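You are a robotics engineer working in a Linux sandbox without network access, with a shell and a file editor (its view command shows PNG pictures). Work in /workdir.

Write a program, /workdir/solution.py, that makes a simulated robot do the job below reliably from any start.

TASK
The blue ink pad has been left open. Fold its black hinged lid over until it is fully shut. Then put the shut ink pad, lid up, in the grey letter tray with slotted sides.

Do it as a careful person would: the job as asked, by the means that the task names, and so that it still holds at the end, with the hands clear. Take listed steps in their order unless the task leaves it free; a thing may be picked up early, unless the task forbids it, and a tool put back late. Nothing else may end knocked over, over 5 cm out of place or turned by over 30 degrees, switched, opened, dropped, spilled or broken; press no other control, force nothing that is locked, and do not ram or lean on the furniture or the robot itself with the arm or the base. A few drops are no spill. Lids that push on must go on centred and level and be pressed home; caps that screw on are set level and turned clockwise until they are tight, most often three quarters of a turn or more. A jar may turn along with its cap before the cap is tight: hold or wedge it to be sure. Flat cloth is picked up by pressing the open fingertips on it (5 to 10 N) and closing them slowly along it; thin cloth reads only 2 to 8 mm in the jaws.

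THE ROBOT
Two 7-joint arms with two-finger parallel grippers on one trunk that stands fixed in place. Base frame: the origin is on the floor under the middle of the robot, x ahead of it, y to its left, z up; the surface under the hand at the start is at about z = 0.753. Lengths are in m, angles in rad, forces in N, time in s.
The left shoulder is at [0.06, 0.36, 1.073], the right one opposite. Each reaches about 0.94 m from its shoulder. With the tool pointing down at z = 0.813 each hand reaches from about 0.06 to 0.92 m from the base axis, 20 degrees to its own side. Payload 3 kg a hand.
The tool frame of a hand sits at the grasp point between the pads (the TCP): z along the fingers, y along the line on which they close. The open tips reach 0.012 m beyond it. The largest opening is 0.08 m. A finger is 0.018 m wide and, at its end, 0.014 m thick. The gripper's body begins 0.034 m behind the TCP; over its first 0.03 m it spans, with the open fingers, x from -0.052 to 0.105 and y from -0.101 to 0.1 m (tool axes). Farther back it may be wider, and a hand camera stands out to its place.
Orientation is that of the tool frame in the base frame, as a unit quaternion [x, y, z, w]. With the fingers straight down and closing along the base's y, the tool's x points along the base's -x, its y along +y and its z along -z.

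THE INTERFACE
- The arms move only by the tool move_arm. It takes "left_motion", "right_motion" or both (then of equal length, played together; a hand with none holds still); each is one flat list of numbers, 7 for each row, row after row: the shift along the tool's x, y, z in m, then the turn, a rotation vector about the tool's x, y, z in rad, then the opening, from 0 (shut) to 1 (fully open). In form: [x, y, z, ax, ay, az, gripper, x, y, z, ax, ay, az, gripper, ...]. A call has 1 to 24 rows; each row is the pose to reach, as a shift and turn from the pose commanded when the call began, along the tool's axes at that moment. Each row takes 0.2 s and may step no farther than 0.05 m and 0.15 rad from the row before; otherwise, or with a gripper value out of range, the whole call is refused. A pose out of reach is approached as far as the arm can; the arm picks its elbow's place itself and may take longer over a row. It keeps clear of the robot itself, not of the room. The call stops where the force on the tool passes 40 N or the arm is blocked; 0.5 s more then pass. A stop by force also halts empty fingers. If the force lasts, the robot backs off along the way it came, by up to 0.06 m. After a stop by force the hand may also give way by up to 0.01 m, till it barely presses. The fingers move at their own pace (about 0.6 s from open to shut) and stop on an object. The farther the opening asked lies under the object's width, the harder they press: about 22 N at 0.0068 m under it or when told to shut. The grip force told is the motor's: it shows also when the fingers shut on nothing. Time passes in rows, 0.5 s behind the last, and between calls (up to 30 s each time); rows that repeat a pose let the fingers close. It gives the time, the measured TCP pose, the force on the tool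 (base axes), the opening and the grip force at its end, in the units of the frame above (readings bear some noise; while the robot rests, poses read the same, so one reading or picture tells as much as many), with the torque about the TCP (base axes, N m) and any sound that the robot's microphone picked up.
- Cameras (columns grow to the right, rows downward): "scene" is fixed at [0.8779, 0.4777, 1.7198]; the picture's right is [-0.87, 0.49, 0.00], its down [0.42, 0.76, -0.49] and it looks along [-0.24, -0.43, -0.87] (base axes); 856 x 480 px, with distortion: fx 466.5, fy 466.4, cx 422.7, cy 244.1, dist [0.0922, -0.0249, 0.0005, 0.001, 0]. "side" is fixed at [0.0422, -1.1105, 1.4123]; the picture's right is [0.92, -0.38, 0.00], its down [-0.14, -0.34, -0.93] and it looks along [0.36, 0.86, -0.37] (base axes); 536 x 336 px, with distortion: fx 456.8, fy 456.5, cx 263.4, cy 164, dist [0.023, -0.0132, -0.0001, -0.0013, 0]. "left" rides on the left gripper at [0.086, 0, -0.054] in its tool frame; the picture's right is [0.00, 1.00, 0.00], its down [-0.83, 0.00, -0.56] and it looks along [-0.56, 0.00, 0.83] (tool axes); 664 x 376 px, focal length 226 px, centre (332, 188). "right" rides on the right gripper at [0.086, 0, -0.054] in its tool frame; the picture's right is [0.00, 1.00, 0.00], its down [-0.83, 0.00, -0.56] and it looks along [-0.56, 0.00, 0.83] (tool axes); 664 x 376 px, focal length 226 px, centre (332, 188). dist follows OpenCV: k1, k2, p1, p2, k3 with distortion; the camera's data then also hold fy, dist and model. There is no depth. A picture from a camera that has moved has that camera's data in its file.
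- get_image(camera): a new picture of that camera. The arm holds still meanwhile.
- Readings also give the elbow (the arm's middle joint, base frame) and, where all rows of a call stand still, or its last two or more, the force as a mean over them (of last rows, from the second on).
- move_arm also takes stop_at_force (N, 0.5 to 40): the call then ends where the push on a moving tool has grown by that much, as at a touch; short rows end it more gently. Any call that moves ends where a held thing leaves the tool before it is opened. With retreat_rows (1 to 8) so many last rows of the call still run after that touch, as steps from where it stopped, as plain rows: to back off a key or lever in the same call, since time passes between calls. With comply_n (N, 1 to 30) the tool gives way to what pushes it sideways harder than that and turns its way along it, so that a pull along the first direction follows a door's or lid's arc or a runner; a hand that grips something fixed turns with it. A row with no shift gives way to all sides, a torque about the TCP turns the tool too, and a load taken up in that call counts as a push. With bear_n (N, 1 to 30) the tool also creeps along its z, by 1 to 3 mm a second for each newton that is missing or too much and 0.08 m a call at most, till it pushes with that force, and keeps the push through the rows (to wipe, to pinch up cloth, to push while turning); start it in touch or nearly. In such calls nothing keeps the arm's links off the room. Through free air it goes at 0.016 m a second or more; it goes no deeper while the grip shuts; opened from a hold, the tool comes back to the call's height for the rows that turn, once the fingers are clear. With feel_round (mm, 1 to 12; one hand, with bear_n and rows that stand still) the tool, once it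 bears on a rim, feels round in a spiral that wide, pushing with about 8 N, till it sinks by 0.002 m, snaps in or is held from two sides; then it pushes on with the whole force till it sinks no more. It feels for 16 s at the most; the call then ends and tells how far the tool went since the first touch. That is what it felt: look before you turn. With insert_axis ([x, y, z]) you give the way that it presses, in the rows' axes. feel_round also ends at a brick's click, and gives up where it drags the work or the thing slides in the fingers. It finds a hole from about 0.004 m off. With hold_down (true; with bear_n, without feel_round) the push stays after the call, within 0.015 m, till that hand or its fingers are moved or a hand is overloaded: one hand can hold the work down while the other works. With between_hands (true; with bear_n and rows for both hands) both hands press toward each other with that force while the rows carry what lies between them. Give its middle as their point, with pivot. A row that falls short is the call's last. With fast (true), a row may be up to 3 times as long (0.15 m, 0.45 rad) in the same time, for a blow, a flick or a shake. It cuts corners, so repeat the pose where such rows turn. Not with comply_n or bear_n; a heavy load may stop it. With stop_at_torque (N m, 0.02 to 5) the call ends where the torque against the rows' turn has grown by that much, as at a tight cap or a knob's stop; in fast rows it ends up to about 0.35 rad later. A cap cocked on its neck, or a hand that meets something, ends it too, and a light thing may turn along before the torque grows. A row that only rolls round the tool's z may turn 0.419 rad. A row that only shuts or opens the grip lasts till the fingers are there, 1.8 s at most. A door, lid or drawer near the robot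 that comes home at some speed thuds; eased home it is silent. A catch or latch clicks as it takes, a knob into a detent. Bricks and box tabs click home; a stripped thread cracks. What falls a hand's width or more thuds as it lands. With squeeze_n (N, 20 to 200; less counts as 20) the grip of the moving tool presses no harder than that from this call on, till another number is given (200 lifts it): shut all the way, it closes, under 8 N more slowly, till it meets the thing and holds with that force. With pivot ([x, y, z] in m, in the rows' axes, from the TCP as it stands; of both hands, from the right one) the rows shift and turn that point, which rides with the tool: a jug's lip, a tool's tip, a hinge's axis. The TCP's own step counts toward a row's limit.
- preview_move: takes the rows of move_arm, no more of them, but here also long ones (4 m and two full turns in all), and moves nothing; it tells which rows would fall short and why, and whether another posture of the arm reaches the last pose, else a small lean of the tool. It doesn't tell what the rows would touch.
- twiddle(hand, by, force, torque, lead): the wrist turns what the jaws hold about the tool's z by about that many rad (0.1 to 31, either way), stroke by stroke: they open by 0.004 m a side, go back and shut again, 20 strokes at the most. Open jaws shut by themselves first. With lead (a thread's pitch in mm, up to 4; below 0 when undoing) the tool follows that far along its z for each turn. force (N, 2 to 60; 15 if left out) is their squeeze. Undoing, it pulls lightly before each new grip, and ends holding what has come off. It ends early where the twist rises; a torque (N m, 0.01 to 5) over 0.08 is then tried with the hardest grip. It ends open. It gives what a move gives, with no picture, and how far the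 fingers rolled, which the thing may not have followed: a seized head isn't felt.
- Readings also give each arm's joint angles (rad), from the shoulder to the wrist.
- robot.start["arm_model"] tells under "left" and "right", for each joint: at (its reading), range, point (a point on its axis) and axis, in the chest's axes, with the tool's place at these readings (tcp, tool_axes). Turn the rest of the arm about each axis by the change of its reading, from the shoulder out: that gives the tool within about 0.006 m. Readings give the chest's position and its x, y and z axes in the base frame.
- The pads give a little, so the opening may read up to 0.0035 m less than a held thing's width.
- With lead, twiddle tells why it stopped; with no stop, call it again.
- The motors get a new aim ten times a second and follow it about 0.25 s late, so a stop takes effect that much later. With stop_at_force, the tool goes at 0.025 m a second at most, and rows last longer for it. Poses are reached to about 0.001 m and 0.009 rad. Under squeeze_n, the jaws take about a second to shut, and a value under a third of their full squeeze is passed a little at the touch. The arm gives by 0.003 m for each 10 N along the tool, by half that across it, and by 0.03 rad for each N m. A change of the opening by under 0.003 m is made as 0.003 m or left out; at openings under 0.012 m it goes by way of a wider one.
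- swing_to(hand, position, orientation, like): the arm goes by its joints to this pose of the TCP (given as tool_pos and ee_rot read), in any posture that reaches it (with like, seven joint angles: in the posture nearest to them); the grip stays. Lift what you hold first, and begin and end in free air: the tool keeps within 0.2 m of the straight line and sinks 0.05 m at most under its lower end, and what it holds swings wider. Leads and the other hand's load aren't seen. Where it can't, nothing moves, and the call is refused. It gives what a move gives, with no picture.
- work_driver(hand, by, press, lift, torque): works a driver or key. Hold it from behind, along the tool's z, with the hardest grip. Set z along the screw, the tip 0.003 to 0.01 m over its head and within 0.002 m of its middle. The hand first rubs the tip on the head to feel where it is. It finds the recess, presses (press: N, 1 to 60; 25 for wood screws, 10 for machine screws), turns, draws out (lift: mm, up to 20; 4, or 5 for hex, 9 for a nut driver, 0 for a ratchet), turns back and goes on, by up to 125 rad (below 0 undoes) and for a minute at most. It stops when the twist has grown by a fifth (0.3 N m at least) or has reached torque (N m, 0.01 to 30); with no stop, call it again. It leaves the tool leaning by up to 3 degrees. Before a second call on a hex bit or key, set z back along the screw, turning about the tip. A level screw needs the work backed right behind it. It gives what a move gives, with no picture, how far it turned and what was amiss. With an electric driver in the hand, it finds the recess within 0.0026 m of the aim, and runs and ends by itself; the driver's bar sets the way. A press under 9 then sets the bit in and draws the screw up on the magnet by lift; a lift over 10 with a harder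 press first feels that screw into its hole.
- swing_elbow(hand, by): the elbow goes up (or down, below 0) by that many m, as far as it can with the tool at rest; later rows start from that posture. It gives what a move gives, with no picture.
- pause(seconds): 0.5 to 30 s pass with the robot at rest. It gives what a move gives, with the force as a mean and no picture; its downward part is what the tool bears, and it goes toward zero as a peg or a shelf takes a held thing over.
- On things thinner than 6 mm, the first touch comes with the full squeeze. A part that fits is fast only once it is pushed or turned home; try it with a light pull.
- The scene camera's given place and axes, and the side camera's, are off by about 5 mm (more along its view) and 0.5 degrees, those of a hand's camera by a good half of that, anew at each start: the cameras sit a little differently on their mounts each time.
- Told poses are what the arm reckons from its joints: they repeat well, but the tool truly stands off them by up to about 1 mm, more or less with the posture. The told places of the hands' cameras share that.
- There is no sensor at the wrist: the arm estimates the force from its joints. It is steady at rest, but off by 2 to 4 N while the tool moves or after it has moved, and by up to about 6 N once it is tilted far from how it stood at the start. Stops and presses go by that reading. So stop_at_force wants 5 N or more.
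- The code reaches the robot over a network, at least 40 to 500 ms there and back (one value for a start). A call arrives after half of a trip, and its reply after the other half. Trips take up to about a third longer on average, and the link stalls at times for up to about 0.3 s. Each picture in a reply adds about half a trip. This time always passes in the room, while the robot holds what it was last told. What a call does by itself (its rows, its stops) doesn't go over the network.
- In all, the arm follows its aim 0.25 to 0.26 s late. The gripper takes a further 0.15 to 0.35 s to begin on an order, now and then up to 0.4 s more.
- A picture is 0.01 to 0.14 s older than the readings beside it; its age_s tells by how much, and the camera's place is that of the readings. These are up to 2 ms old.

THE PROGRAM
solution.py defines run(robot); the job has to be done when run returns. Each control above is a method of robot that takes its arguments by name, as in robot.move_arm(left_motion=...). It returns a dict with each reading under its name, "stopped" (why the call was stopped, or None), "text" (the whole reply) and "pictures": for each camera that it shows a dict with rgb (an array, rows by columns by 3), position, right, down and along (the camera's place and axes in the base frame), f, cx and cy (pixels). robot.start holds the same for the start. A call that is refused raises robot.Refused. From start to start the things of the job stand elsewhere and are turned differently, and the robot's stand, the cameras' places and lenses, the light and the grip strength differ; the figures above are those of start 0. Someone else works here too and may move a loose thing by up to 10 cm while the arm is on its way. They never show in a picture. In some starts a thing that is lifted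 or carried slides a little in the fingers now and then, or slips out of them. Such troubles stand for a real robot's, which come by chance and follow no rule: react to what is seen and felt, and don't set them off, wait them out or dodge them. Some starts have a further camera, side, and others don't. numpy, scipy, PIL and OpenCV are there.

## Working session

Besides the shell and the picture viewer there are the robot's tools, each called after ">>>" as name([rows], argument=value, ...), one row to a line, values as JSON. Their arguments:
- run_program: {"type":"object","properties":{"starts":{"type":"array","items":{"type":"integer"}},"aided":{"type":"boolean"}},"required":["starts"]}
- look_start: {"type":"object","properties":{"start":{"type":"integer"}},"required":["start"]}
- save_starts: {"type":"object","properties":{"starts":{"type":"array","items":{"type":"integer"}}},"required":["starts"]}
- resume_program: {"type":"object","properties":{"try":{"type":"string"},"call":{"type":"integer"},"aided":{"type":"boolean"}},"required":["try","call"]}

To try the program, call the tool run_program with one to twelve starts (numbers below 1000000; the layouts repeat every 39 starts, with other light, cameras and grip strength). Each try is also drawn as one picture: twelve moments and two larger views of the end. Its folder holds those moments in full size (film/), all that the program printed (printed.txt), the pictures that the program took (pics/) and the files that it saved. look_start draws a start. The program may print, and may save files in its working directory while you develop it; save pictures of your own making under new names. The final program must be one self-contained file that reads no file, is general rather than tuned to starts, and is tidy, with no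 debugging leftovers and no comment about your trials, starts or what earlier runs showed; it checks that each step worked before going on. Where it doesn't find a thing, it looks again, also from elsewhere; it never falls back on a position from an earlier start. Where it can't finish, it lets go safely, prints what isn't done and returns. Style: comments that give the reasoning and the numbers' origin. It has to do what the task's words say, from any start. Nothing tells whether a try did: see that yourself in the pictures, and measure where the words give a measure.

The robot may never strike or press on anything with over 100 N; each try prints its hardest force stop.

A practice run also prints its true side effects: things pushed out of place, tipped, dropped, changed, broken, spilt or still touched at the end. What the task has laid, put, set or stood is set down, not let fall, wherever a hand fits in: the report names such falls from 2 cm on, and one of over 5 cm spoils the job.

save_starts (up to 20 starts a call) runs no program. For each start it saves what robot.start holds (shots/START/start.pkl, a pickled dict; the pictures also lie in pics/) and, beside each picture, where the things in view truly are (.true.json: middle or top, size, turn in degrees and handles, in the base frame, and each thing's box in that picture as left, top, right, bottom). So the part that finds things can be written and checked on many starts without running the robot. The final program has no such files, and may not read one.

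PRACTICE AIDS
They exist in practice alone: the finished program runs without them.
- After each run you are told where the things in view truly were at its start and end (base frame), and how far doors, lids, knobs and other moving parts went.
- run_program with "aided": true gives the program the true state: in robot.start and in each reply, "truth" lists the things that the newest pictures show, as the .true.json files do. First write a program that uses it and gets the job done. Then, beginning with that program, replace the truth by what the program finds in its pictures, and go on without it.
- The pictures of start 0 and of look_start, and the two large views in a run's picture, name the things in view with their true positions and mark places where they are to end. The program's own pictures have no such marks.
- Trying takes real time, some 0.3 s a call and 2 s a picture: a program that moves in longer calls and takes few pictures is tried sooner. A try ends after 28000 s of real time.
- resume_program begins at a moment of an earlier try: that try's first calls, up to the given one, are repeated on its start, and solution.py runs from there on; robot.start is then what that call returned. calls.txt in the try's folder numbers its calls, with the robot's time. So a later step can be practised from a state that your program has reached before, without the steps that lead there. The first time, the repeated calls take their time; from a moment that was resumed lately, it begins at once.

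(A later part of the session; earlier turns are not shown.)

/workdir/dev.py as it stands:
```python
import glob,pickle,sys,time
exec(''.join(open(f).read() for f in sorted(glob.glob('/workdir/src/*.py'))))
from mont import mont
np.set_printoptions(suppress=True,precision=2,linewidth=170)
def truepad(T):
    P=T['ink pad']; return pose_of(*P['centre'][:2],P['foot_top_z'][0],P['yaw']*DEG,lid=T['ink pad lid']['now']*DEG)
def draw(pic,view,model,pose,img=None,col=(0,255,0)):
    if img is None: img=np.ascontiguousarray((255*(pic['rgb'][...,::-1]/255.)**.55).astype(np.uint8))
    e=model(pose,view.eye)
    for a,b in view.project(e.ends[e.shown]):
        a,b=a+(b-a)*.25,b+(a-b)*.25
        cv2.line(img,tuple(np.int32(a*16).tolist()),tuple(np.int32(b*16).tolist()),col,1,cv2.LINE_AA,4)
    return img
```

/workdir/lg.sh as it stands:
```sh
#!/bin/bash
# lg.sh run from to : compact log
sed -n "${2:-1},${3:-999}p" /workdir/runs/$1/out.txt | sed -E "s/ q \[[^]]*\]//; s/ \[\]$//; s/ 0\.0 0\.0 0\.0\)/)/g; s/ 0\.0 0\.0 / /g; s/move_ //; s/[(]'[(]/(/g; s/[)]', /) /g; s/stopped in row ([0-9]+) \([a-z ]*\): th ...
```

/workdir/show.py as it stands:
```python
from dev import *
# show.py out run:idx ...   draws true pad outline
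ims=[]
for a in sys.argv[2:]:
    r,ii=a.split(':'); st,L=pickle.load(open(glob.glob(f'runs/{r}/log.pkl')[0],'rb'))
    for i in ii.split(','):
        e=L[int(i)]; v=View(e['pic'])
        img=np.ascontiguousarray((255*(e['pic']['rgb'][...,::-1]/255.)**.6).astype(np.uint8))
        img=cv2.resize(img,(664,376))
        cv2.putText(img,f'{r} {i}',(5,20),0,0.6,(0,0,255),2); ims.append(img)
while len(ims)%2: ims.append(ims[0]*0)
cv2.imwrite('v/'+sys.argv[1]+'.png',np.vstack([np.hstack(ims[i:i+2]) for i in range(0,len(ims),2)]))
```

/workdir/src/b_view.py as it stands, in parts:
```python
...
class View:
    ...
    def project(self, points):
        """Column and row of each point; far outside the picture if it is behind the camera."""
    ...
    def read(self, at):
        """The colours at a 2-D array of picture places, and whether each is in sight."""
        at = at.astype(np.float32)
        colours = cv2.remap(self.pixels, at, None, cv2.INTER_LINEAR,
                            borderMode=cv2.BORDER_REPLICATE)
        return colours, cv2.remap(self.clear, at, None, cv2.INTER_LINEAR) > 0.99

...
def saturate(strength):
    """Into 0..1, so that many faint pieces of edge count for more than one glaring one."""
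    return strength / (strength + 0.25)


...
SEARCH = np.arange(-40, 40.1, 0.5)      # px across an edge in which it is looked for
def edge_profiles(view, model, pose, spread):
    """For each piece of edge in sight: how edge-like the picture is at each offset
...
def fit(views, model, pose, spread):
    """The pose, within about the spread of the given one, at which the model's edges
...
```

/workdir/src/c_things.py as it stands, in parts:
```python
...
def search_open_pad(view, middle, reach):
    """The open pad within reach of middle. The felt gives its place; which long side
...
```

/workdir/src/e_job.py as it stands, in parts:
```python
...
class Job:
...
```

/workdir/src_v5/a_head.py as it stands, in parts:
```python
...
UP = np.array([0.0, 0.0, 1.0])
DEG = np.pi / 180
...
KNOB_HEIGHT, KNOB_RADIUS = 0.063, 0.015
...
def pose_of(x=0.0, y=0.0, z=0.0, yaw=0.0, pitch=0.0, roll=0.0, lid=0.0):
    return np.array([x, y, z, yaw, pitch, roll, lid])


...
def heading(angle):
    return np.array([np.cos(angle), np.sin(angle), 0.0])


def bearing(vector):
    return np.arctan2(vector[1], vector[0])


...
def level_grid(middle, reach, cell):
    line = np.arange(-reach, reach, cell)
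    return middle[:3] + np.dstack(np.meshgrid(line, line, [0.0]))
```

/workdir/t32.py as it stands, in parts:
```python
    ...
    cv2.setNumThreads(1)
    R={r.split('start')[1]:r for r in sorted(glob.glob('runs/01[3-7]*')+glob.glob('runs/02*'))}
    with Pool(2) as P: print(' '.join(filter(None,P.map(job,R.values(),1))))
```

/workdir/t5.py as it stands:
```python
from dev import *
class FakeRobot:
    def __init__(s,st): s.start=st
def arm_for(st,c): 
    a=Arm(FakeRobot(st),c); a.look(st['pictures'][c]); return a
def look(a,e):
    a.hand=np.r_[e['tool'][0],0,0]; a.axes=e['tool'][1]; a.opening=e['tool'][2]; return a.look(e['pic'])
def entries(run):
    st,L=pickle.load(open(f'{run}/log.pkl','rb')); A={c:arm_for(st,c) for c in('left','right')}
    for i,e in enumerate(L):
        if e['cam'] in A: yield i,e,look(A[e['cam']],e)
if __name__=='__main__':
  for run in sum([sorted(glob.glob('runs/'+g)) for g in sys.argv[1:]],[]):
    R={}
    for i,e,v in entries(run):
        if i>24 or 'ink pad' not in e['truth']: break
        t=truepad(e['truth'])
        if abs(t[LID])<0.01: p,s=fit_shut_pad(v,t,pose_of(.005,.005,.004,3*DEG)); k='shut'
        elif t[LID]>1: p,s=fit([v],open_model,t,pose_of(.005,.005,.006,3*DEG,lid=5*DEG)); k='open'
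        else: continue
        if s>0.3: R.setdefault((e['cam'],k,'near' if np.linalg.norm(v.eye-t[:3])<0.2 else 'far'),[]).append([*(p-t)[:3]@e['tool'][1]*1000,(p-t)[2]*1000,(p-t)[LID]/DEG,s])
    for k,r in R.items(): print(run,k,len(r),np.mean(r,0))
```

>>> run_program(starts=[156,157,159,162,165,167,170,173,179,180], aided=true)

```text
start 156: the program ran to its end; ended at 93 s after 29 calls; force stops 0; side effects: none; picture: runs/026_start156/film.png
truly, at the start (base frame, m): ink pad lid middle [0.553, -0.078, 0.786], turned to 125.2 degrees (shut 0.0, open 178.0); ink pad middle [0.492, -0.057, 0.757], turned -109.0 degrees; letter tray top [0.892, 0.074, 0.754], turned -179.0 degrees; pen middle [0.562, -0.291, 0.755], turned -107.0 degrees; pencil middle [0.601, -0.302, 0.754], turned -98.0 degrees; paper scrap middle [0.524, -0.39, 0.753], turned 178.0 degrees; eraser middle [0.665, -0.359, 0.756], turned -162.0 degrees; rubber stamp middle [0.572, 0.069, 0.789], turned -102.0 degrees; white tub middle [0.645, -0.519, 0.8], turned -178.0 degrees; paper scrap middle [0.744, -0.397, 0.752], turned -142.0 degrees; loose order slip middle [0.7, 0.17, 0.751], its own corners [[0.664, 0.223, 0.75], [0.663, 0.118, 0.75], [0.737, 0.117, 0.75], [0.738, 0.222, 0.75]], 100% lying open; marker pen middle [0.825, -0.339, 0.759], turned -167.0 degrees; loose job slip middle [0.583, -0.062, 0.751], its own corners [[0.55, -0.007, 0.75], [0.543, -0.112, 0.75], [0.617, -0.117, 0.75], [0.624, -0.012, 0.75]], 100% lying open; slip pad middle [0.689, -0.035, 0.754], turned -87.0 degrees; punch lever middle [0.881, -0.181, 0.805], turned to -0.0 degrees (shut 0.0, open 17.0); hand brush middle [0.676, -0.658, 0.768], turned 178.0 degrees
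truly, at the end (base frame, m): ink pad lid middle [0.886, 0.114, 0.771], turned to -0.0 degrees (shut 0.0, open 178.0); ink pad middle [0.886, 0.114, 0.761], turned -179.0 degrees; letter tray top [0.892, 0.074, 0.754], turned -179.0 degrees; letter tray middle [0.892, 0.074, 0.783], turned -179.0 degrees; loose order slip middle [0.7, 0.17, 0.751], its own corners [[0.664, 0.223, 0.75], [0.663, 0.118, 0.75], [0.737, 0.117, 0.75], [0.738, 0.222, 0.75]], 100% lying open; slip pad middle [0.689, -0.035, 0.754], turned -87.0 degrees; rubber stamp middle [0.572, 0.069, 0.789], turned -102.0 degrees; loose job slip middle [0.583, -0.062, 0.751], its own corners [[0.55, -0.007, 0.75], [0.543, -0.112, 0.75], [0.617, -0.117, 0.75], [0.624, -0.012, 0.75]], 100% lying open; punch lever middle [0.881, -0.181, 0.805], turned to -0.0 degrees (shut 0.0, open 17.0); punch pins middle [0.891, -0.181, 0.783], slid to -0.0 (shut 0.0, open 0.009); hole punch middle [0.882, -0.181, 0.77], turned -90.0 degrees; box lid middle [0.766, 0.553, 0.83], turned -92.0 degrees
truly, parts that move: ink pad lid turns from 0 (shut) to 178 (open) degrees: 125.2 at the start, -0 to 125.2 on the way, -0 at the end; punch lever turns from 0 (shut) to 17 (open) degrees: -0 at the start, -0 to -0 on the way, -0 at the end; punch pins slides from 0 (shut) to 9 (open) mm: -0 at the start, -0 to -0 on the way, -0 at the end
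Done: the ink pad is shut and set down in the letter tray.

start 157: the program ran to its end; ended at 88 s after 30 calls; force stops 0; side effects: none; picture: runs/026_start157/film.png
truly, at the start (base frame, m): ink pad lid middle [0.699, -0.221, 0.793], turned to 125.2 degrees (shut 0.0, open 178.0); ink pad middle [0.714, -0.159, 0.764], turned 166.0 degrees; letter tray top [0.921, 0.23, 0.761], turned -136.0 degrees; box lid middle [0.502, 0.493, 0.837], turned -49.0 degrees; loose order slip middle [0.716, 0.168, 0.757], its own corners [[0.653, 0.182, 0.757], [0.724, 0.105, 0.757], [0.778, 0.155, 0.757], [0.707, 0.232, 0.757]], 100% lying open; rubber stamp middle [0.691, 0.007, 0.796], turned -59.0 degrees
truly, at the end (base frame, m): ink pad lid middle [0.887, 0.255, 0.777], turned to -0.0 degrees (shut 0.0, open 178.0); ink pad middle [0.887, 0.255, 0.768], turned -135.0 degrees; letter tray top [0.921, 0.23, 0.761], turned -136.0 degrees; letter tray middle [0.921, 0.23, 0.789], turned -136.0 degrees; loose order slip middle [0.716, 0.168, 0.757], its own corners [[0.653, 0.182, 0.757], [0.724, 0.105, 0.757], [0.778, 0.155, 0.757], [0.707, 0.232, 0.757]], 100% lying open; slip pad middle [0.848, 0.012, 0.761], turned -44.0 degrees; rubber stamp middle [0.691, 0.007, 0.796], turned -59.0 degrees; loose job slip middle [0.789, -0.08, 0.757], its own corners [[0.727, -0.063, 0.757], [0.794, -0.145, 0.757], [0.851, -0.098, 0.757], [0.784, -0.016, 0.757]], 100% lying open; punch lever middle [1.087, 0.036, 0.812], turned to -0.0 degrees (shut 0.0, open 17.0); punch pins middle [1.095, 0.043, 0.79], slid to -0.0 (shut 0.0, open 0.009); hole punch middle [1.088, 0.037, 0.777], turned -47.0 degrees; box lid middle [0.502, 0.493, 0.837], turned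 -49.0 degrees; glue stick middle [1.231, 0.03, 0.805], turned -139.0 degrees
truly, parts that move: ink pad lid turns from 0 (shut) to 178 (open) degrees: 125.2 at the start, -0 to 125.2 on the way, -0 at the end; punch lever turns from 0 (shut) to 17 (open) degrees: -0 at the start, -0 to -0 on the way, -0 at the end; punch pins slides from 0 (shut) to 9 (open) mm: -0 at the start, -0 to -0 on the way, -0 at the end
Done: the ink pad is shut and set down in the letter tray.

start 159: the program ran to its end; ended at 90 s after 31 calls; force stops 0; side effects: none; picture: runs/026_start159/film.png
truly, at the start (base frame, m): ink pad lid middle [0.409, -0.166, 0.79], turned to 125.2 degrees (shut 0.0, open 178.0); ink pad middle [0.387, -0.106, 0.761], turned -160.0 degrees; letter tray top [0.934, 0.12, 0.758], turned 176.0 degrees; rubber stamp middle [0.615, 0.142, 0.793], turned -107.0 degrees; paper scrap middle [0.528, -0.311, 0.757], turned 173.0 degrees; pen middle [0.574, -0.216, 0.759], turned -112.0 degrees; pencil middle [0.612, -0.23, 0.758], turned -103.0 degrees; loose job slip middle [0.615, 0.011, 0.754], its own corners [[0.586, 0.068, 0.754], [0.57, -0.035, 0.754], [0.644, -0.046, 0.754], [0.659, 0.057, 0.754]], 100% lying open; white tub middle [0.637, -0.45, 0.804], turned 177.0 degrees; loose order slip middle [0.751, 0.232, 0.754], its own corners [[0.719, 0.288, 0.754], [0.709, 0.183, 0.754], [0.783, 0.176, 0.754], [0.793, 0.281, 0.754]], 100% lying open; eraser middle [0.671, -0.292, 0.759], turned -167.0 degrees; slip pad middle [0.723, 0.029, 0.758], turned -92.0 degrees; paper scrap middle [0.473, -0.622, 0.755], turned 172.0 degrees; hand brush middle [0.657, -0.591, 0.772], turned 173.0 degrees; paper scrap middle [0.746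, -0.336, 0.755], turned -147.0 degrees; paper scrap middle [0.473, -0.661, 0.757], turned -177.0 degrees
truly, at the end (base frame, m): ink pad lid middle [0.918, 0.181, 0.774], turned to -0.0 degrees (shut 0.0, open 178.0); ink pad middle [0.918, 0.181, 0.765], turned 177.0 degrees; letter tray top [0.934, 0.12, 0.758], turned 176.0 degrees; loose order slip middle [0.751, 0.232, 0.754], its own corners [[0.719, 0.288, 0.754], [0.709, 0.183, 0.754], [0.783, 0.176, 0.754], [0.793, 0.281, 0.754]], 100% lying open; letter tray middle [0.934, 0.12, 0.786], turned 176.0 degrees; slip pad middle [0.723, 0.029, 0.758], turned -92.0 degrees; rubber stamp middle [0.615, 0.142, 0.793], turned -107.0 degrees; loose job slip middle [0.615, 0.011, 0.754], its own corners [[0.586, 0.068, 0.754], [0.57, -0.035, 0.754], [0.644, -0.046, 0.754], [0.659, 0.057, 0.754]], 100% lying open; punch lever middle [0.901, -0.133, 0.809], turned to -0.0 degrees (shut 0.0, open 17.0); punch pins middle [0.911, -0.134, 0.787], slid to -0.0 (shut 0.0, open 0.009); hole punch middle [0.902, -0.133, 0.774], turned -95.0 degrees; box lid middle [0.849, 0.608, 0.834], turned -97.0 degrees
truly, parts that move: ink pad lid turns from 0 (shut) to 178 (open) degrees: 125.2 at the start, -0 to 125.2 on the way, -0 at the end; punch lever turns from 0 (shut) to 17 (open) degrees: -0 at the start, -0 to -0 on the way, -0 at the end; punch pins slides from 0 (shut) to 9 (open) mm: -0 at the start, -0 to -0 on the way, -0 at the end
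Done: the ink pad is shut and set down in the letter tray.

start 162: the program ran to its end; ended at 142 s after 57 calls; force stops 0; side effects: none; picture: runs/026_start162/film.png
truly, at the start (base frame, m): ink pad lid middle [0.669, -0.182, 0.794], turned to 125.2 degrees (shut 0.0, open 178.0); ink pad middle [0.718, -0.222, 0.765], turned 51.0 degrees; letter tray top [0.935, 0.321, 0.762], turned -139.0 degrees; rubber stamp middle [0.692, 0.112, 0.797], turned -62.0 degrees; loose order slip middle [0.726, 0.272, 0.758], its own corners [[0.664, 0.289, 0.758], [0.73, 0.208, 0.758], [0.788, 0.254, 0.758], [0.722, 0.336, 0.758]], 100% lying open; loose job slip middle [0.785, 0.019, 0.758], its own corners [[0.724, 0.04, 0.758], [0.786, -0.045, 0.758], [0.845, -0.001, 0.758], [0.783, 0.083, 0.758]], 100% lying open; slip pad middle [0.849, 0.108, 0.762], turned -47.0 degrees
truly, at the end (base frame, m): ink pad lid middle [0.909, 0.351, 0.778], turned to -0.0 degrees (shut 0.0, open 178.0); ink pad middle [0.909, 0.351, 0.769], turned -139.0 degrees; letter tray top [0.935, 0.321, 0.762], turned -139.0 degrees; letter tray middle [0.935, 0.321, 0.79], turned -139.0 degrees; loose order slip middle [0.726, 0.272, 0.758], its own corners [[0.664, 0.289, 0.758], [0.73, 0.208, 0.758], [0.788, 0.254, 0.758], [0.722, 0.336, 0.758]], 100% lying open; slip pad middle [0.849, 0.108, 0.762], turned -47.0 degrees; rubber stamp middle [0.692, 0.112, 0.797], turned -62.0 degrees; loose job slip middle [0.785, 0.019, 0.758], its own corners [[0.724, 0.04, 0.758], [0.786, -0.045, 0.758], [0.845, -0.001, 0.758], [0.783, 0.083, 0.758]], 100% lying open; punch lever middle [1.089, 0.118, 0.813], turned to -0.0 degrees (shut 0.0, open 17.0); punch pins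 middle [1.097, 0.125, 0.791], slid to -0.0 (shut 0.0, open 0.009); hole punch middle [1.09, 0.119, 0.778], turned -50.0 degrees; box lid middle [0.531, 0.609, 0.838], turned -52.0 degrees; glue stick middle [1.233, 0.104, 0.806], turned -142.0 degrees
truly, parts that move: ink pad lid turns from 0 (shut) to 178 (open) degrees: 125.2 at the start, -0 to 125.2 on the way, -0 at the end; punch lever turns from 0 (shut) to 17 (open) degrees: -0 at the start, -0 to -0 on the way, -0 at the end; punch pins slides from 0 (shut) to 9 (open) mm: -0 at the start, -0 to -0 on the way, -0 at the end
Looking again: the ink pad slipped out of the fingers.
Done: the ink pad is shut and set down in the letter tray.

start 165: the program ran to its end; ended at 87 s after 30 calls; force stops 0; side effects: none; picture: runs/026_start165/film.png
truly, at the start (base frame, m): ink pad lid middle [0.328, -0.261, 0.782], turned to 125.2 degrees (shut 0.0, open 178.0); ink pad middle [0.346, -0.2, 0.752], turned 163.0 degrees; letter tray top [0.857, 0.162, 0.749], turned 179.0 degrees; rubber stamp middle [0.545, 0.08, 0.784], turned -100.0 degrees; loose order slip middle [0.671, 0.184, 0.746], its own corners [[0.633, 0.236, 0.746], [0.634, 0.131, 0.746], [0.708, 0.132, 0.746], [0.707, 0.237, 0.746]], 100% lying open; paper scrap middle [0.507, -0.38, 0.748], turned 180.0 degrees; slip pad middle [0.665, -0.021, 0.749], turned -85.0 degrees; pen middle [0.542, -0.28, 0.751], turned -105.0 degrees; loose job slip middle [0.559, -0.05, 0.746], its own corners [[0.524, 0.004, 0.746], [0.52, -0.101, 0.746], [0.594, -0.104, 0.746], [0.598, 0.0, 0.746]], 100% lying open; pencil middle [0.582, -0.291, 0.749], turned -96.0 degrees; white tub middle [0.631, -0.506, 0.796], turned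 -176.0 degrees; eraser middle [0.647, -0.346, 0.751], turned -160.0 degrees; letter tray middle [0.857, 0.162, 0.778], turned 179.0 degrees; paper scrap middle [0.727, -0.381, 0.747], turned -140.0 degrees; hand brush middle [0.666, -0.644, 0.763], turned 180.0 degrees; punch lever middle [0.859, -0.163, 0.801], turned to -0.0 degrees (shut 0.0, open 17.0)
truly, at the end (base frame, m): ink pad lid middle [0.859, 0.162, 0.766], turned to -0.0 degrees (shut 0.0, open 178.0); ink pad middle [0.859, 0.162, 0.756], turned 179.0 degrees; letter tray top [0.857, 0.162, 0.75], turned 179.0 degrees; letter tray middle [0.857, 0.162, 0.778], turned 179.0 degrees; loose order slip middle [0.671, 0.184, 0.746], its own corners [[0.633, 0.236, 0.746], [0.634, 0.131, 0.746], [0.708, 0.132, 0.746], [0.707, 0.237, 0.746]], 100% lying open; slip pad middle [0.665, -0.021, 0.749], turned -85.0 degrees; rubber stamp middle [0.545, 0.08, 0.784], turned -100.0 degrees; loose job slip middle [0.559, -0.05, 0.746], its own corners [[0.524, 0.004, 0.746], [0.52, -0.101, 0.746], [0.594, -0.104, 0.746], [0.598, 0.0, 0.746]], 100% lying open; punch lever middle [0.859, -0.163, 0.801], turned to -0.0 degrees (shut 0.0, open 17.0); punch pins middle [0.869, -0.163, 0.779], slid to -0.0 (shut 0.0, open 0.009); hole punch middle [0.86, -0.163, 0.765], turned -88.0 degrees; box lid middle [0.728, 0.568, 0.825], turned -90.0 degrees
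truly, parts that move: ink pad lid turns from 0 (shut) to 178 (open) degrees: 125.2 at the start, -0 to 125.2 on the way, -0 at the end; punch lever turns from 0 (shut) to 17 (open) degrees: -0 at the start, -0 to -0 on the way, -0 at the end; punch pins slides from 0 (shut) to 9 (open) mm: -0 at the start, -0 to -0 on the way, -0 at the end
Done: the ink pad is shut and set down in the letter tray.

start 167: the program ran to its end; ended at 90 s after 30 calls; force stops 0; side effects: none; picture: runs/026_start167/film.png
truly, at the start (base frame, m): ink pad lid middle [0.233, -0.16, 0.781], turned to 125.2 degrees (shut 0.0, open 178.0); ink pad middle [0.297, -0.163, 0.751], turned 88.0 degrees; letter tray top [0.854, 0.079, 0.748], turned -174.0 degrees; paper scrap middle [0.524, -0.414, 0.747], turned -177.0 degrees; pen middle [0.554, -0.312, 0.749], turned -102.0 degrees; rubber stamp middle [0.535, 0.047, 0.783], turned -97.0 degrees; pencil middle [0.594, -0.32, 0.748], turned -93.0 degrees; loose order slip middle [0.654, 0.159, 0.745], its own corners [[0.614, 0.209, 0.745], [0.621, 0.104, 0.745], [0.695, 0.109, 0.745], [0.687, 0.214, 0.745]], 100% lying open; eraser middle [0.662, -0.371, 0.75], turned -157.0 degrees; white tub middle [0.656, -0.532, 0.794], turned -173.0 degrees; slip pad middle [0.66, -0.046, 0.748], turned -82.0 degrees; loose job slip middle [0.557, -0.082, 0.745], its own corners [[0.519, -0.03, 0.745], [0.521, -0.135, 0.745], [0.595, -0.133, 0.745], [0.593, -0.029, 0.745]], 100% lying open; paper scrap middle [0.744, -0.402, 0.746], turned -137.0 degrees; letter tray middle [0.854, 0.079, 0.777], turned -174.0 degrees; marker pen middle [0.821, -0.338, 0.753], turned -162.0 degrees; hand brush middle [0.699, -0.668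, 0.762], turned -177.0 degrees
truly, at the end (base frame, m): ink pad lid middle [0.857, 0.08, 0.765], turned to -0.0 degrees (shut 0.0, open 178.0); ink pad middle [0.857, 0.08, 0.755], turned 6.0 degrees; letter tray top [0.854, 0.079, 0.748], turned -174.0 degrees; letter tray middle [0.854, 0.079, 0.777], turned -174.0 degrees; loose order slip middle [0.654, 0.159, 0.745], its own corners [[0.614, 0.209, 0.745], [0.621, 0.104, 0.745], [0.695, 0.109, 0.745], [0.687, 0.214, 0.745]], 100% lying open; slip pad middle [0.66, -0.046, 0.748], turned -82.0 degrees; rubber stamp middle [0.535, 0.047, 0.783], turned -97.0 degrees; punch lever middle [0.863, -0.176, 0.8], turned to -0.0 degrees (shut 0.0, open 17.0); punch pins middle [0.873, -0.175, 0.778], slid to -0.0 (shut 0.0, open 0.009); loose job slip middle [0.557, -0.082, 0.745], its own corners [[0.519, -0.03, 0.745], [0.521, -0.135, 0.745], [0.595, -0.133, 0.745], [0.593, -0.029, 0.745]], 100% lying open; hole punch middle [0.864, -0.176, 0.764], turned -85.0 degrees; glue stick middle [0.972, -0.27, 0.793], turned -177.0 degrees; marker pen middle [0.821, -0.338, 0.753], turned -162.0 degrees; pencil middle [0.594, -0.32, 0.748], turned -93.0 degrees
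truly, parts that move: ink pad lid turns from 0 (shut) to 178 (open) degrees: 125.2 at the start, -0 to 125.2 on the way, -0 at the end; punch lever turns from 0 (shut) to 17 (open) degrees: -0 at the start, -0 to -0 on the way, -0 at the end; punch pins slides from 0 (shut) to 9 (open) mm: -0 at the start, -0 to -0 on the way, -0 at the end
Done: the ink pad is shut and set down in the letter tray.

start 170: the program ran to its end; ended at 92 s after 31 calls; force stops 0; side effects: none; picture: runs/026_start170/film.png
truly, at the start (base frame, m): ink pad lid middle [0.537, -0.157, 0.784], turned to 125.2 degrees (shut 0.0, open 178.0); ink pad middle [0.568, -0.212, 0.755], turned 30.0 degrees; letter tray top [0.827, 0.34, 0.752], turned -133.0 degrees; rubber stamp middle [0.606, 0.107, 0.787], turned -56.0 degrees; loose order slip middle [0.624, 0.27, 0.748], its own corners [[0.561, 0.281, 0.748], [0.635, 0.206, 0.748], [0.687, 0.259, 0.748], [0.613, 0.333, 0.748]], 100% lying open; loose job slip middle [0.707, 0.024, 0.749], its own corners [[0.645, 0.038, 0.748], [0.715, -0.04, 0.748], [0.77, 0.01, 0.748], [0.7, 0.088, 0.748]], 100% lying open; slip pad middle [0.762, 0.119, 0.752], turned -41.0 degrees; letter tray middle [0.827, 0.34, 0.78], turned -133.0 degrees
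truly, at the end (base frame, m): ink pad lid middle [0.831, 0.342, 0.768], turned to -0.0 degrees (shut 0.0, open 178.0); ink pad middle [0.831, 0.342, 0.759], turned 47.0 degrees; letter tray top [0.827, 0.34, 0.752], turned -133.0 degrees; letter tray middle [0.827, 0.34, 0.781], turned -133.0 degrees; loose order slip middle [0.624, 0.27, 0.748], its own corners [[0.561, 0.281, 0.748], [0.635, 0.206, 0.748], [0.687, 0.259, 0.748], [0.613, 0.333, 0.748]], 100% lying open; slip pad middle [0.762, 0.119, 0.752], turned -41.0 degrees; rubber stamp middle [0.606, 0.107, 0.787], turned -56.0 degrees; punch lever middle [1.001, 0.153, 0.803], turned to -0.0 degrees (shut 0.0, open 17.0); punch pins middle [1.008, 0.16, 0.781], slid to -0.0 (shut 0.0, open 0.009); loose job slip middle [0.707, 0.024, 0.749], its own corners [[0.645, 0.038, 0.748], [0.715, -0.04, 0.748], [0.77, 0.01, 0.748], [0.7, 0.088, 0.748]], 100% lying open; hole punch middle [1.002, 0.154, 0.768], turned -44.0 degrees; glue stick middle [1.145, 0.153, 0.796], turned -136.0 degrees; marker pen middle [1.075, 0.003, 0.757], turned -121.0 degrees; pencil middle [0.892, -0.132, 0.752], turned -52.0 degrees
truly, parts that move: ink pad lid turns from 0 (shut) to 178 (open) degrees: 125.2 at the start, -0 to 125.2 on the way, -0 at the end; punch lever turns from 0 (shut) to 17 (open) degrees: -0 at the start, -0 to -0 on the way, -0 at the end; punch pins slides from 0 (shut) to 9 (open) mm: -0 at the start, -0 to -0 on the way, -0 at the end
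Done: the ink pad is shut and set down in the letter tray.

start 173: the program ran to its end; ended at 79 s after 29 calls; force stops 1, the hardest at 40 N; side effects: none; picture: runs/026_start173/film.png
truly, at the start (base frame, m): ink pad lid middle [0.227, -0.103, 0.792], turned to 125.2 degrees (shut 0.0, open 178.0); ink pad middle [0.289, -0.117, 0.763], turned 77.0 degrees; letter tray top [0.838, 0.117, 0.76], turned -176.0 degrees; white tub middle [0.622, -0.489, 0.806], turned -175.0 degrees; paper scrap middle [0.494, -0.367, 0.759], turned -179.0 degrees; eraser middle [0.633, -0.328, 0.762], turned -159.0 degrees; loose order slip middle [0.641, 0.202, 0.757], its own corners [[0.602, 0.253, 0.756], [0.606, 0.148, 0.756], [0.68, 0.151, 0.756], [0.676, 0.256, 0.756]], 100% lying open; rubber stamp middle [0.518, 0.094, 0.795], turned -99.0 degrees; pencil middle [0.567, -0.275, 0.76], turned -95.0 degrees; pen middle [0.527, -0.266, 0.761], turned -104.0 degrees; paper scrap middle [0.714, -0.361, 0.758], turned -139.0 degrees; slip pad middle [0.641, -0.003, 0.76], turned -84.0 degrees; marker pen middle [0.793, -0.3, 0.765], turned -164.0 degrees; letter tray middle [0.838, 0.117, 0.789], turned -176.0 degrees; loose job slip middle [0.536, -0.036, 0.757], its own corners [[0.5, 0.017, 0.756], [0.499, -0.088, 0.756], [0.573, -0.088, 0.756], [0.574, 0.017, 0.756]], 100% lying open; paper scrap middle [0.483, -0.682, 0.758], turned -180.0 degrees
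truly, at the end (base frame, m): ink pad lid middle [0.839, 0.116, 0.777], turned to -0.0 degrees (shut 0.0, open 178.0); ink pad middle [0.839, 0.116, 0.767], turned 4.0 degrees; letter tray top [0.838, 0.117, 0.76], turned -176.0 degrees; letter tray middle [0.838, 0.117, 0.789], turned -176.0 degrees; loose order slip middle [0.641, 0.202, 0.757], its own corners [[0.602, 0.253, 0.756], [0.606, 0.148, 0.756], [0.68, 0.151, 0.756], [0.676, 0.256, 0.756]], 100% lying open; slip pad middle [0.641, -0.003, 0.76], turned -84.0 degrees; rubber stamp middle [0.518, 0.094, 0.795], turned -99.0 degrees; punch lever middle [0.84, -0.139, 0.811], turned to -0.0 degrees (shut 0.0, open 17.0); punch pins middle [0.85, -0.138, 0.789], slid to -0.0 (shut 0.0, open 0.009); loose job slip middle [0.536, -0.036, 0.757], its own corners [[0.5, 0.017, 0.756], [0.499, -0.088, 0.756], [0.573, -0.088, 0.756], [0.574, 0.017, 0.756]], 100% lying open; hole punch middle [0.841, -0.139, 0.776], turned -87.0 degrees; glue stick middle [0.946, -0.236, 0.805], turned -179.0 degrees; marker pen middle [0.793, -0.3, 0.765], turned -164.0 degrees; pencil middle [0.567, -0.275, 0.76], turned -95.0 degrees; paper scrap middle [0.483, -0.682, 0.758], turned -180.0 degrees
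truly, parts that move: ink pad lid turns from 0 (shut) to 178 (open) degrees: 125.2 at the start, -0 to 125.2 on the way, -0 at the end; punch lever turns from 0 (shut) to 17 (open) degrees: -0 at the start, -0 to -0 on the way, -0 at the end; punch pins slides from 0 (shut) to 9 (open) mm: -0 at the start, -0 to -0 on the way, -0 at the end
Done: the ink pad is shut and set down in the letter tray.

start 179: the program ran to its end; ended at 126 s after 96 calls; force stops 0; side effects: none; picture: runs/026_start179/film.png
truly, at the start (base frame, m): ink pad lid middle [0.466, -0.088, 0.78], turned to 125.2 degrees (shut 0.0, open 178.0); ink pad middle [0.407, -0.112, 0.751], turned -68.0 degrees; letter tray top [0.849, 0.139, 0.748], turned -2.0 degrees; rubber stamp middle [0.541, 0.069, 0.783], turned -101.0 degrees; eraser middle [0.636, -0.359, 0.749], turned -161.0 degrees; loose order slip middle [0.669, 0.17, 0.744], its own corners [[0.632, 0.223, 0.744], [0.631, 0.118, 0.744], [0.705, 0.118, 0.744], [0.706, 0.223, 0.744]], 100% lying open; white tub middle [0.617, -0.519, 0.794], turned -177.0 degrees; pencil middle [0.572, -0.302, 0.748], turned -97.0 degrees; paper scrap middle [0.495, -0.391, 0.747], turned 179.0 degrees; pen middle [0.532, -0.291, 0.749], turned -106.0 degrees; paper scrap middle [0.715, -0.396, 0.745], turned -141.0 degrees; slip pad middle [0.659, -0.034, 0.748], turned -86.0 degrees; loose job slip middle [0.553, -0.062, 0.744], its own corners [[0.519, -0.007, 0.744], [0.513, -0.112, 0.744], [0.587, -0.116, 0.744], [0.593, -0.012, 0.744]], 100% lying open; letter tray middle [0.849, 0.139, 0.776], turned -2.0 degrees; marker pen middle [0.796, -0.338, 0.753], turned -166.0 degrees; punch lever middle [0.851,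 -0.18, 0.799], turned to -0.0 degrees (shut 0.0, open 17.0)
truly, at the end (base frame, m): ink pad lid middle [0.466, -0.088, 0.78], turned to 125.2 degrees (shut 0.0, open 178.0); ink pad middle [0.407, -0.112, 0.751], turned -68.0 degrees; letter tray top [0.849, 0.139, 0.748], turned -2.0 degrees; loose job slip middle [0.553, -0.062, 0.744], its own corners [[0.519, -0.007, 0.744], [0.513, -0.112, 0.744], [0.587, -0.116, 0.744], [0.593, -0.012, 0.744]], 100% lying open; rubber stamp middle [0.541, 0.069, 0.783], turned -101.0 degrees; pen middle [0.532, -0.291, 0.749], turned -106.0 degrees; slip pad middle [0.659, -0.034, 0.748], turned -86.0 degrees; pencil middle [0.572, -0.302, 0.748], turned -97.0 degrees; paper scrap middle [0.495, -0.391, 0.747], turned 179.0 degrees; loose order slip middle [0.669, 0.17, 0.744], its own corners [[0.632, 0.223, 0.744], [0.631, 0.118, 0.744], [0.705, 0.118, 0.744], [0.706, 0.223, 0.744]], 100% lying open
truly, parts that move: ink pad lid turns from 0 (shut) to 178 (open) degrees: 125.2 at the start, 125.2 to 125.2 on the way, 125.2 at the end; punch lever turns from 0 (shut) to 17 (open) degrees: -0 at the start, -0 to -0 on the way, -0 at the end; punch pins slides from 0 (shut) to 9 (open) mm: -0 at the start, -0 to -0 on the way, -0 at the end
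Looking again: neither hand gets to the place.
Looking again: neither hand gets to the place.
Looking again: neither hand gets to the place.
Looking again: neither hand gets to the place.
Looking again: neither hand gets to the place.
Looking again: neither hand gets to the place.
Looking again: neither hand gets to the place.
Looking again: neither hand gets to the place.
Looking again: neither hand gets to the place.
Looking again: neither hand gets to the place.
Looking again: neither hand gets to the place.
Looking again: neither hand gets to the place.
Looking again: neither hand gets to the place.
Looking again: neither hand gets to the place.
Looking again: neither hand gets to the place.
Looking again: neither hand gets to the place.
Looking again: neither hand gets to the place.
Looking again: neither hand gets to the place.
Looking again: neither hand gets to the place.
Looking again: neither hand gets to the place.
Looking again: neither hand gets to the place.
Looking again: neither hand gets to the place.
Looking again: neither hand gets to the place.
Looking again: neither hand gets to the place.
Looking again: neither hand gets to the place.
Looking again: neither hand gets to the place.
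Looking again: neither hand gets to the place.
Looking again: neither hand gets to the place.
Looking again: neither hand gets to the place.
Looking again: neither hand gets to the place.
Not done: the lid is not shut and the ink pad is not set down in the tray; too many steps went wrong.

start 180: the program ran to its end; ended at 80 s after 29 calls; force stops 0; side effects: none; picture: runs/026_start180/film.png
truly, at the start (base frame, m): ink pad lid middle [0.545, -0.127, 0.781], turned to 125.2 degrees (shut 0.0, open 178.0); ink pad middle [0.481, -0.13, 0.752], turned -87.0 degrees; letter tray top [0.873, 0.06, 0.749], turned -175.0 degrees; rubber stamp middle [0.554, 0.035, 0.784], turned -98.0 degrees; loose job slip middle [0.573, -0.095, 0.745], its own corners [[0.536, -0.042, 0.745], [0.536, -0.147, 0.745], [0.61, -0.147, 0.745], [0.61, -0.042, 0.745]], 100% lying open; loose order slip middle [0.675, 0.144, 0.745], its own corners [[0.636, 0.194, 0.745], [0.641, 0.09, 0.745], [0.715, 0.093, 0.745], [0.71, 0.198, 0.745]], 100% lying open; pen middle [0.566, -0.325, 0.75], turned -103.0 degrees; pencil middle [0.606, -0.334, 0.749], turned -94.0 degrees; slip pad middle [0.678, -0.061, 0.749], turned -83.0 degrees; paper scrap middle [0.535, -0.426, 0.748], turned -178.0 degrees; eraser middle [0.673, -0.387, 0.751], turned -158.0 degrees; white tub middle [0.664, -0.547, 0.795], turned -174.0 degrees; paper scrap middle [0.754, -0.419, 0.746], turned -138.0 degrees
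truly, at the end (base frame, m): ink pad lid middle [0.872, 0.082, 0.765], turned to -0.0 degrees (shut 0.0, open 178.0); ink pad middle [0.872, 0.082, 0.756], turned -175.0 degrees; letter tray top [0.873, 0.06, 0.749], turned -175.0 degrees; letter tray middle [0.873, 0.06, 0.777], turned -175.0 degrees; loose order slip middle [0.675, 0.144, 0.745], its own corners [[0.636, 0.194, 0.745], [0.641, 0.09, 0.745], [0.715, 0.093, 0.745], [0.71, 0.198, 0.745]], 100% lying open; slip pad middle [0.678, -0.061, 0.749], turned -83.0 degrees; rubber stamp middle [0.554, 0.035, 0.784], turned -98.0 degrees; punch lever middle [0.878, -0.195, 0.8], turned to -0.0 degrees (shut 0.0, open 17.0); loose job slip middle [0.573, -0.095, 0.745], its own corners [[0.536, -0.042, 0.745], [0.536, -0.147, 0.745], [0.61, -0.147, 0.745], [0.61, -0.042, 0.745]], 100% lying open; punch pins middle [0.888, -0.194, 0.778], slid to -0.0 (shut 0.0, open 0.009); hole punch middle [0.879, -0.195, 0.765], turned -86.0 degrees; glue stick middle [0.985, -0.291, 0.793], turned -178.0 degrees
truly, parts that move: ink pad lid turns from 0 (shut) to 178 (open) degrees: 125.2 at the start, -0 to 125.2 on the way, -0 at the end; punch lever turns from 0 (shut) to 17 (open) degrees: -0 at the start, -0 to -0 on the way, -0 at the end; punch pins slides from 0 (shut) to 9 (open) mm: -0 at the start, -0 to -0 on the way, -0 at the end
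Done: the ink pad is shut and set down in the letter tray.
```

```bash
cd /workdir; ./lg.sh 026_start179 1 12; sed -n 1,18p runs/026_start173/out.txt | cut -c1-200; python3 -W ignore show.py a 026_start179:0 026_start173:0,1,2
```

```text
1 4.6 r [0.3452, -0.525, 1.1521] F [1.3, -0.2, 0.4] 0.0799
2 7.2 l [0.4355, -0.0811, 0.9229] F [1.9, -0.5, -1.6] 0.0799
3 PIC 0 left TRUE [0.407, -0.112] z0.744 y-68.0 t0 lid125.2
   * search_open_pad pad_in_view [(0.4076 -0.1105 0.7418 291.6 127.7) 0.63)]
   * search_shut_pad pad_in_view [(0.4793 -0.0819 0.7455 111.9) 0.55)]
   * search_tray find_tray [(0.8506 0.1560 0.7402 -1.3) 0.59), (0.8485 0.1410 0.7458 -1.9) 0.67), (0.8443 0.1330 0.7434 -0.9) 0.49)]
   * search_stamp find_stamp [(0.4997 -0.0371 0.7418 85.4) 0.55)]
>> fold_lid
!! fold_lid Setback('neither hand gets to the place')
4 17.1 l [0.4358, -0.0808, 0.9233] F [1.3, -1.1, -1.6] 0.0799
5 18.1 l [0.4461, -0.1106, 0.915] F [0.0, -0.7, -0.5] 0.0799
6 PIC 1 left TRUE [0.407, -0.112] z0.744 y-68.0 t0 lid125.2
1 4.7 move_ r [0.2929, -0.5929, 1.1537] F [-2.3, 1.4, 0.6] 0.0801 q [-0.527, -0.757, -0.201, 2.524, -0.136, 1.365, 0.14] []
2 8.0 move_ l [0.3277, -0.1078, 0.9234] F [-0.2, 0.5, -0.3] 0.0801 q [0.581, 0.267, 0.426, 2.138, 0.131, 0.906, 0.911] []
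3 PIC 0 left TRUE [0.289, -0.117] z0.756 y77.0 t0 lid125.2
   * search_open_pad pad_in_view [('(0.2908 -0.1167 0.7472 77.5 0.0 0.0 122.0)', 0.62)]
   * search_shut_pad pad_in_view [('(0.2249 -0.1026 0.7478 77.0 0.0 0.0 0.0)', 0.23)]
   * search_tray find_tray [('(0.8428 0.1243 0.7549 184.9 0.0 0.0 0.0)', 0.6), ('(0.8353 0.1166 0.7584 184.4 0.0 0.0 0.0)', 0.68), ('(0.8401 0.1166 0.7538 184.5 0.0 0.0 0.0)', 0.46)]
   * search_stamp find_stamp [('(0.5184 0.1181 0.7472 111.6 0.0 0.0 0.0)', 0.4)]
>> fold_lid
4 22.9 move_ l [0.2061, -0.0956, 0.8939] F [0.4, 0.7, -0.5] 0.002 q [0.463, 0.141, 0.785, 2.47, -0.25, 0.579, -1.388] []
5 24.5 move_ l [0.184, -0.0932, 0.8866] F [-0.9, -0.5, -0.2] 0.002 q [0.398, 0.157, 0.881, 2.496, -0.225, 0.559, -1.895] []
6 PIC 1 left TRUE [0.289, -0.117] z0.756 y77.0 t0 lid125.2
   * fit_open_pad confirm_pad [('(0.2887 -0.1161 0.7493 77.7 0.0 0.0 122.3)', 0.62)]
7 29.3 move_ l [0.1842, -0.0929, 0.807] F [-0.2, 0.2, -1.3] 0.002 q [0.59, 0.403, 0.623, 2.456, -0.592, 0.419, -1.632] []
8 31.7 move_ l [0.2388, -0.1056, 0.8326] F [-1.4, 1.4, -0.3] 0.002 q [0.483, 0.391, 0.667, 2.377, -0.518, 0.51, -1.791] []
9 PIC 2 left TRUE [0.299, -0.12] z0.756 y77.0 t0 lid96.3
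   * fit_open_pad confirm_pad [('(0.2986 -0.1201 0.7537 77.2 0.0 0.0 96.5)', 0.63)]
10 35.9 move_ l [0.3079, -0.1216, 0.8012] F [-1.2, 0.5, 1.0] 0.002 q [0.48, 0.557, 0.569, 2.204, -0.592, 0.532, -1.864] []
11 41.0 move_ l [0.3101, -0.1227, 0.7867] F [-0.4, -1.4, 2.5] 0.002 q [0.501, 0.595, 0.541, 2.187, -0.621, 0.515, -1.847] ['heard: click', 'stops so far: 1, the hardest at 40 N', 'stopped in row 23 (l
```

View /workdir/v/a.png

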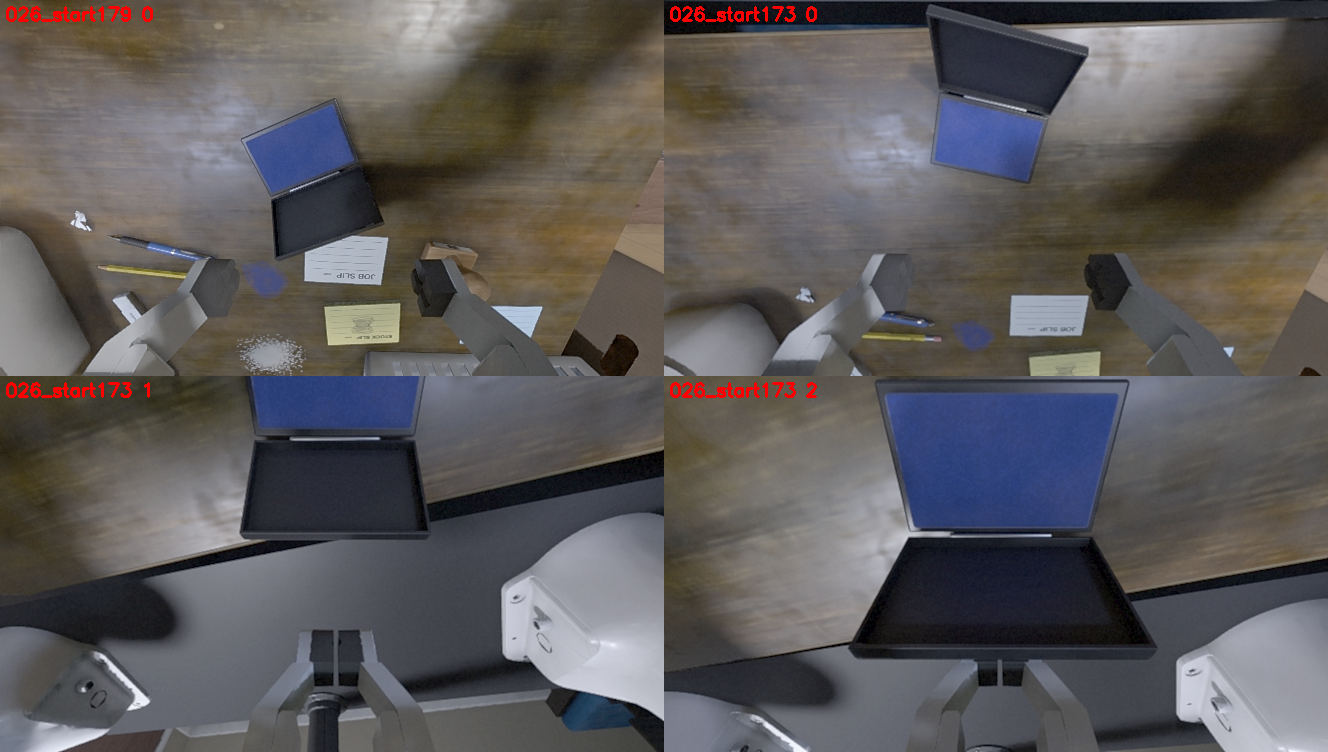

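```bash
cd /workdir && grep '^11 ' runs/026_start173/out.txt | cut -c130-; sed -n 9,13p runs/026_start173/calls.txt; grep -l 'stops so far' runs/*/out.txt | tr '\n' ' '; echo; grep -h 'heard: click' runs/02*/out.txt runs/017*/out.txt | sed -E 's/.*F (\[[^]]*\]).*click.(.*)/\1 \2/' | cut -c1-44 | awk '{printf "%s | ", $3" "$7}'
```

```text
: click', 'stops so far: 1, the hardest at 40 N', 'stopped in row 23 (left hand): the force on the tool passed its limit ']
9 31.7 s get_image
10 35.9 s move_arm
11 41.0 s move_arm
12 42.7 s move_arm
13 42.8 s get_image
runs/009_start14/out.txt runs/013_start16/out.txt runs/014_start18/out.txt runs/023_start85/out.txt runs/024_start86/out.txt runs/026_start173/out.txt 
0.4] row | 3.1] row | 1.5] row | 4.3]  | 5.5]  | 4.9]  | 0.7] row | 1.0] row | -0.6] row | 2.6] row | -0.9] row | 1.0] row | 0.1] row | -1.1] row | 1.2] row | 0.7] row | 5.3]  | 0.0] row | 0.4] row | 1.1] row | 0.1] row | 0.6] row | -0.1] row | -0.4] row | 2.4] row | -0.5] row | 1.7] row | 3.8] row | 2.5] far: | 0.4] row | 1.0] row | -1.0] row | 2.3] row | 1.9] row | 2.5] row | 0.6] row | 0.1] row | 2.1] row | 1.1] row | 2.2] row | 
```

```bash
cd /workdir; grep 'stops so far' runs/023_start85/out.txt | head -1 | sed -E "s/ q \[[^]]*\]//" | cut -c1-220; cat > t37.py <<'E'
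from t5 import *
from multiprocessing import Pool
def cands(views,middle,reach,w=.08):
    cells, total = level_grid(middle, reach, 0.003), 0
    for view in views:
        levels = []
        for height in np.linspace(0.016, KNOB_HEIGHT, 3):
            colours, clear = view.read(view.project(cells + height * UP))
            red = cv2.GaussianBlur(w*np.minimum(colours[...,0],0.7)-colours[..., 2], (0, 0), 1.5)
            levels.append(clear * ndimage.white_tophat(np.maximum(red, np.percentile(red, 70)), 19))
        redder = saturate(3 * np.min(levels, 0))
        total += ndimage.maximum_filter(redder, 7) + 0.1 * redder
    total *= (total == ndimage.maximum_filter(total, 15)) & (np.linalg.norm(cells - middle, axis=2) < reach)
    i=np.argsort(-total, None)[:6]
    return cells.reshape(-1, 3)[i],total.ravel()[i]
def job(run):
    try: st,L=pickle.load(open(f'{run}/log.pkl','rb'))
    except Exception: return None
    if 'scene' not in st.get('pictures',{}) or not L: return None
    j=Job(FakeRobot(st)); A={a.name:a for a in j.arms}; T=L[0]['truth']
    if 'rubber stamp' not in T or L[0]['cam'] not in A: return None
    tt=pose_of(*T['letter tray']['top'],T['letter tray']['yaw']*DEG); t=truepad(T); v=look(A[L[0]['cam']],L[0]); c=np.array(T['rubber stamp']['centre'])
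    z=search_open_pad(v,t[:3],.16)[0][2]
    V=[*j.first_views,v]; o=[]; sp=pose_of(0.01, 0.01, 0, 20 * DEG)
    for p,s in zip(*cands(V,np.r_[(t+tt)[:2]/2,z]-.08*heading(bearing(t+tt)),.25)):
        for yaw in np.arange(4)*np.pi/4:
            F=[fit([w],stamp_model,pose_of(*p,yaw),sp) for w in V]; ex=[]
            for w,(q,sc) in zip(V,F):
                pc=edge_profiles(w,stamp_model,q,sp)[0][:,abs(SEARCH)<=1]; ex.append((len(pc),np.percentile(pc.max(1),25) if len(pc) else 0))
            o.append((s,np.array([q[:2] for q,_ in F]),np.array([x for _,x in F]),np.array(ex)))
    return run,c,o
if __name__=='__main__':
    cv2.setNumThreads(1)
    R={r.split('start')[1]:r for r in sorted(glob.glob('runs/01[3-7]*')+glob.glob('runs/02*'))}
    with Pool(2) as P: pickle.dump(list(filter(None,P.map(job,R.values(),1))),open('/tmp/st.pkl','wb'))
E
python3 -W ignore t37.py; cat > t38.py <<'E'
import pickle,numpy as np
np.set_printoptions(precision=2,suppress=True)
D=pickle.load(open('/tmp/st.pkl','rb'))
def ev(name,f,k=2,w=0):
    bad=[];M=[];TS=[]
    for run,c,o in D:
        R=[]
        for s,P,S,E in o:
            S=f(S,E); i=np.argsort(-S); R.append((S[i[:k]].mean()-2*np.linalg.norm(P[i[0]]-P[i[1]])+w*s,np.linalg.norm(P[i[:2]].mean(0)-c[:2])))
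        t=max([a for a,b in R if b<.03],default=0); fl=max([a for a,b in R if b>=.03],default=0); M.append(t-fl); TS.append(t)
        if t<=fl: bad.append(run[14:]+' %.2f/%.2f'%(t,fl))
    print(name,len(D),bad,'margins',np.sort(M)[:6],'true',np.sort(TS)[:4])
ev('now',lambda S,E:S); ev('k3',lambda S,E:S,3)
g=lambda S,E:(S+E[:,1])/2*np.clip(E[:,0]/18,0,1)
ev('all',g); ev('all3',g,3); ev('all+s',g,2,.1); ev('all3+s',g,3,.1)
E
python3 t38.py
```

```text
31 86.9 move_ l [0.9016, 0.2027, 0.7812] F [-3.5, 0.8, -1.4] 0.0196 ['stops so far: 1', 'stopped in row 2 (left hand): the arm was blocked (forearm on somethin']
now 54 ['179 0.53/0.55'] margins [-0.03  0.09  0.1   0.13  0.14  0.15] true [0.41 0.42 0.42 0.42]
k3 54 [] margins [0.01 0.02 0.04 0.04 0.06 0.14] true [0.27 0.34 0.38 0.4 ]
all 54 [] margins [0.12 0.15 0.16 0.16 0.17 0.19] true [0.31 0.39 0.39 0.39]
all3 54 [] margins [0.08 0.08 0.09 0.12 0.14 0.14] true [0.2  0.28 0.3  0.33]
all+s 54 [] margins [0.19 0.19 0.21 0.22 0.23 0.27] true [0.43 0.55 0.56 0.58]
all3+s 54 [] margins [0.12 0.14 0.17 0.18 0.19 0.21] true [0.33 0.44 0.47 0.48]
```

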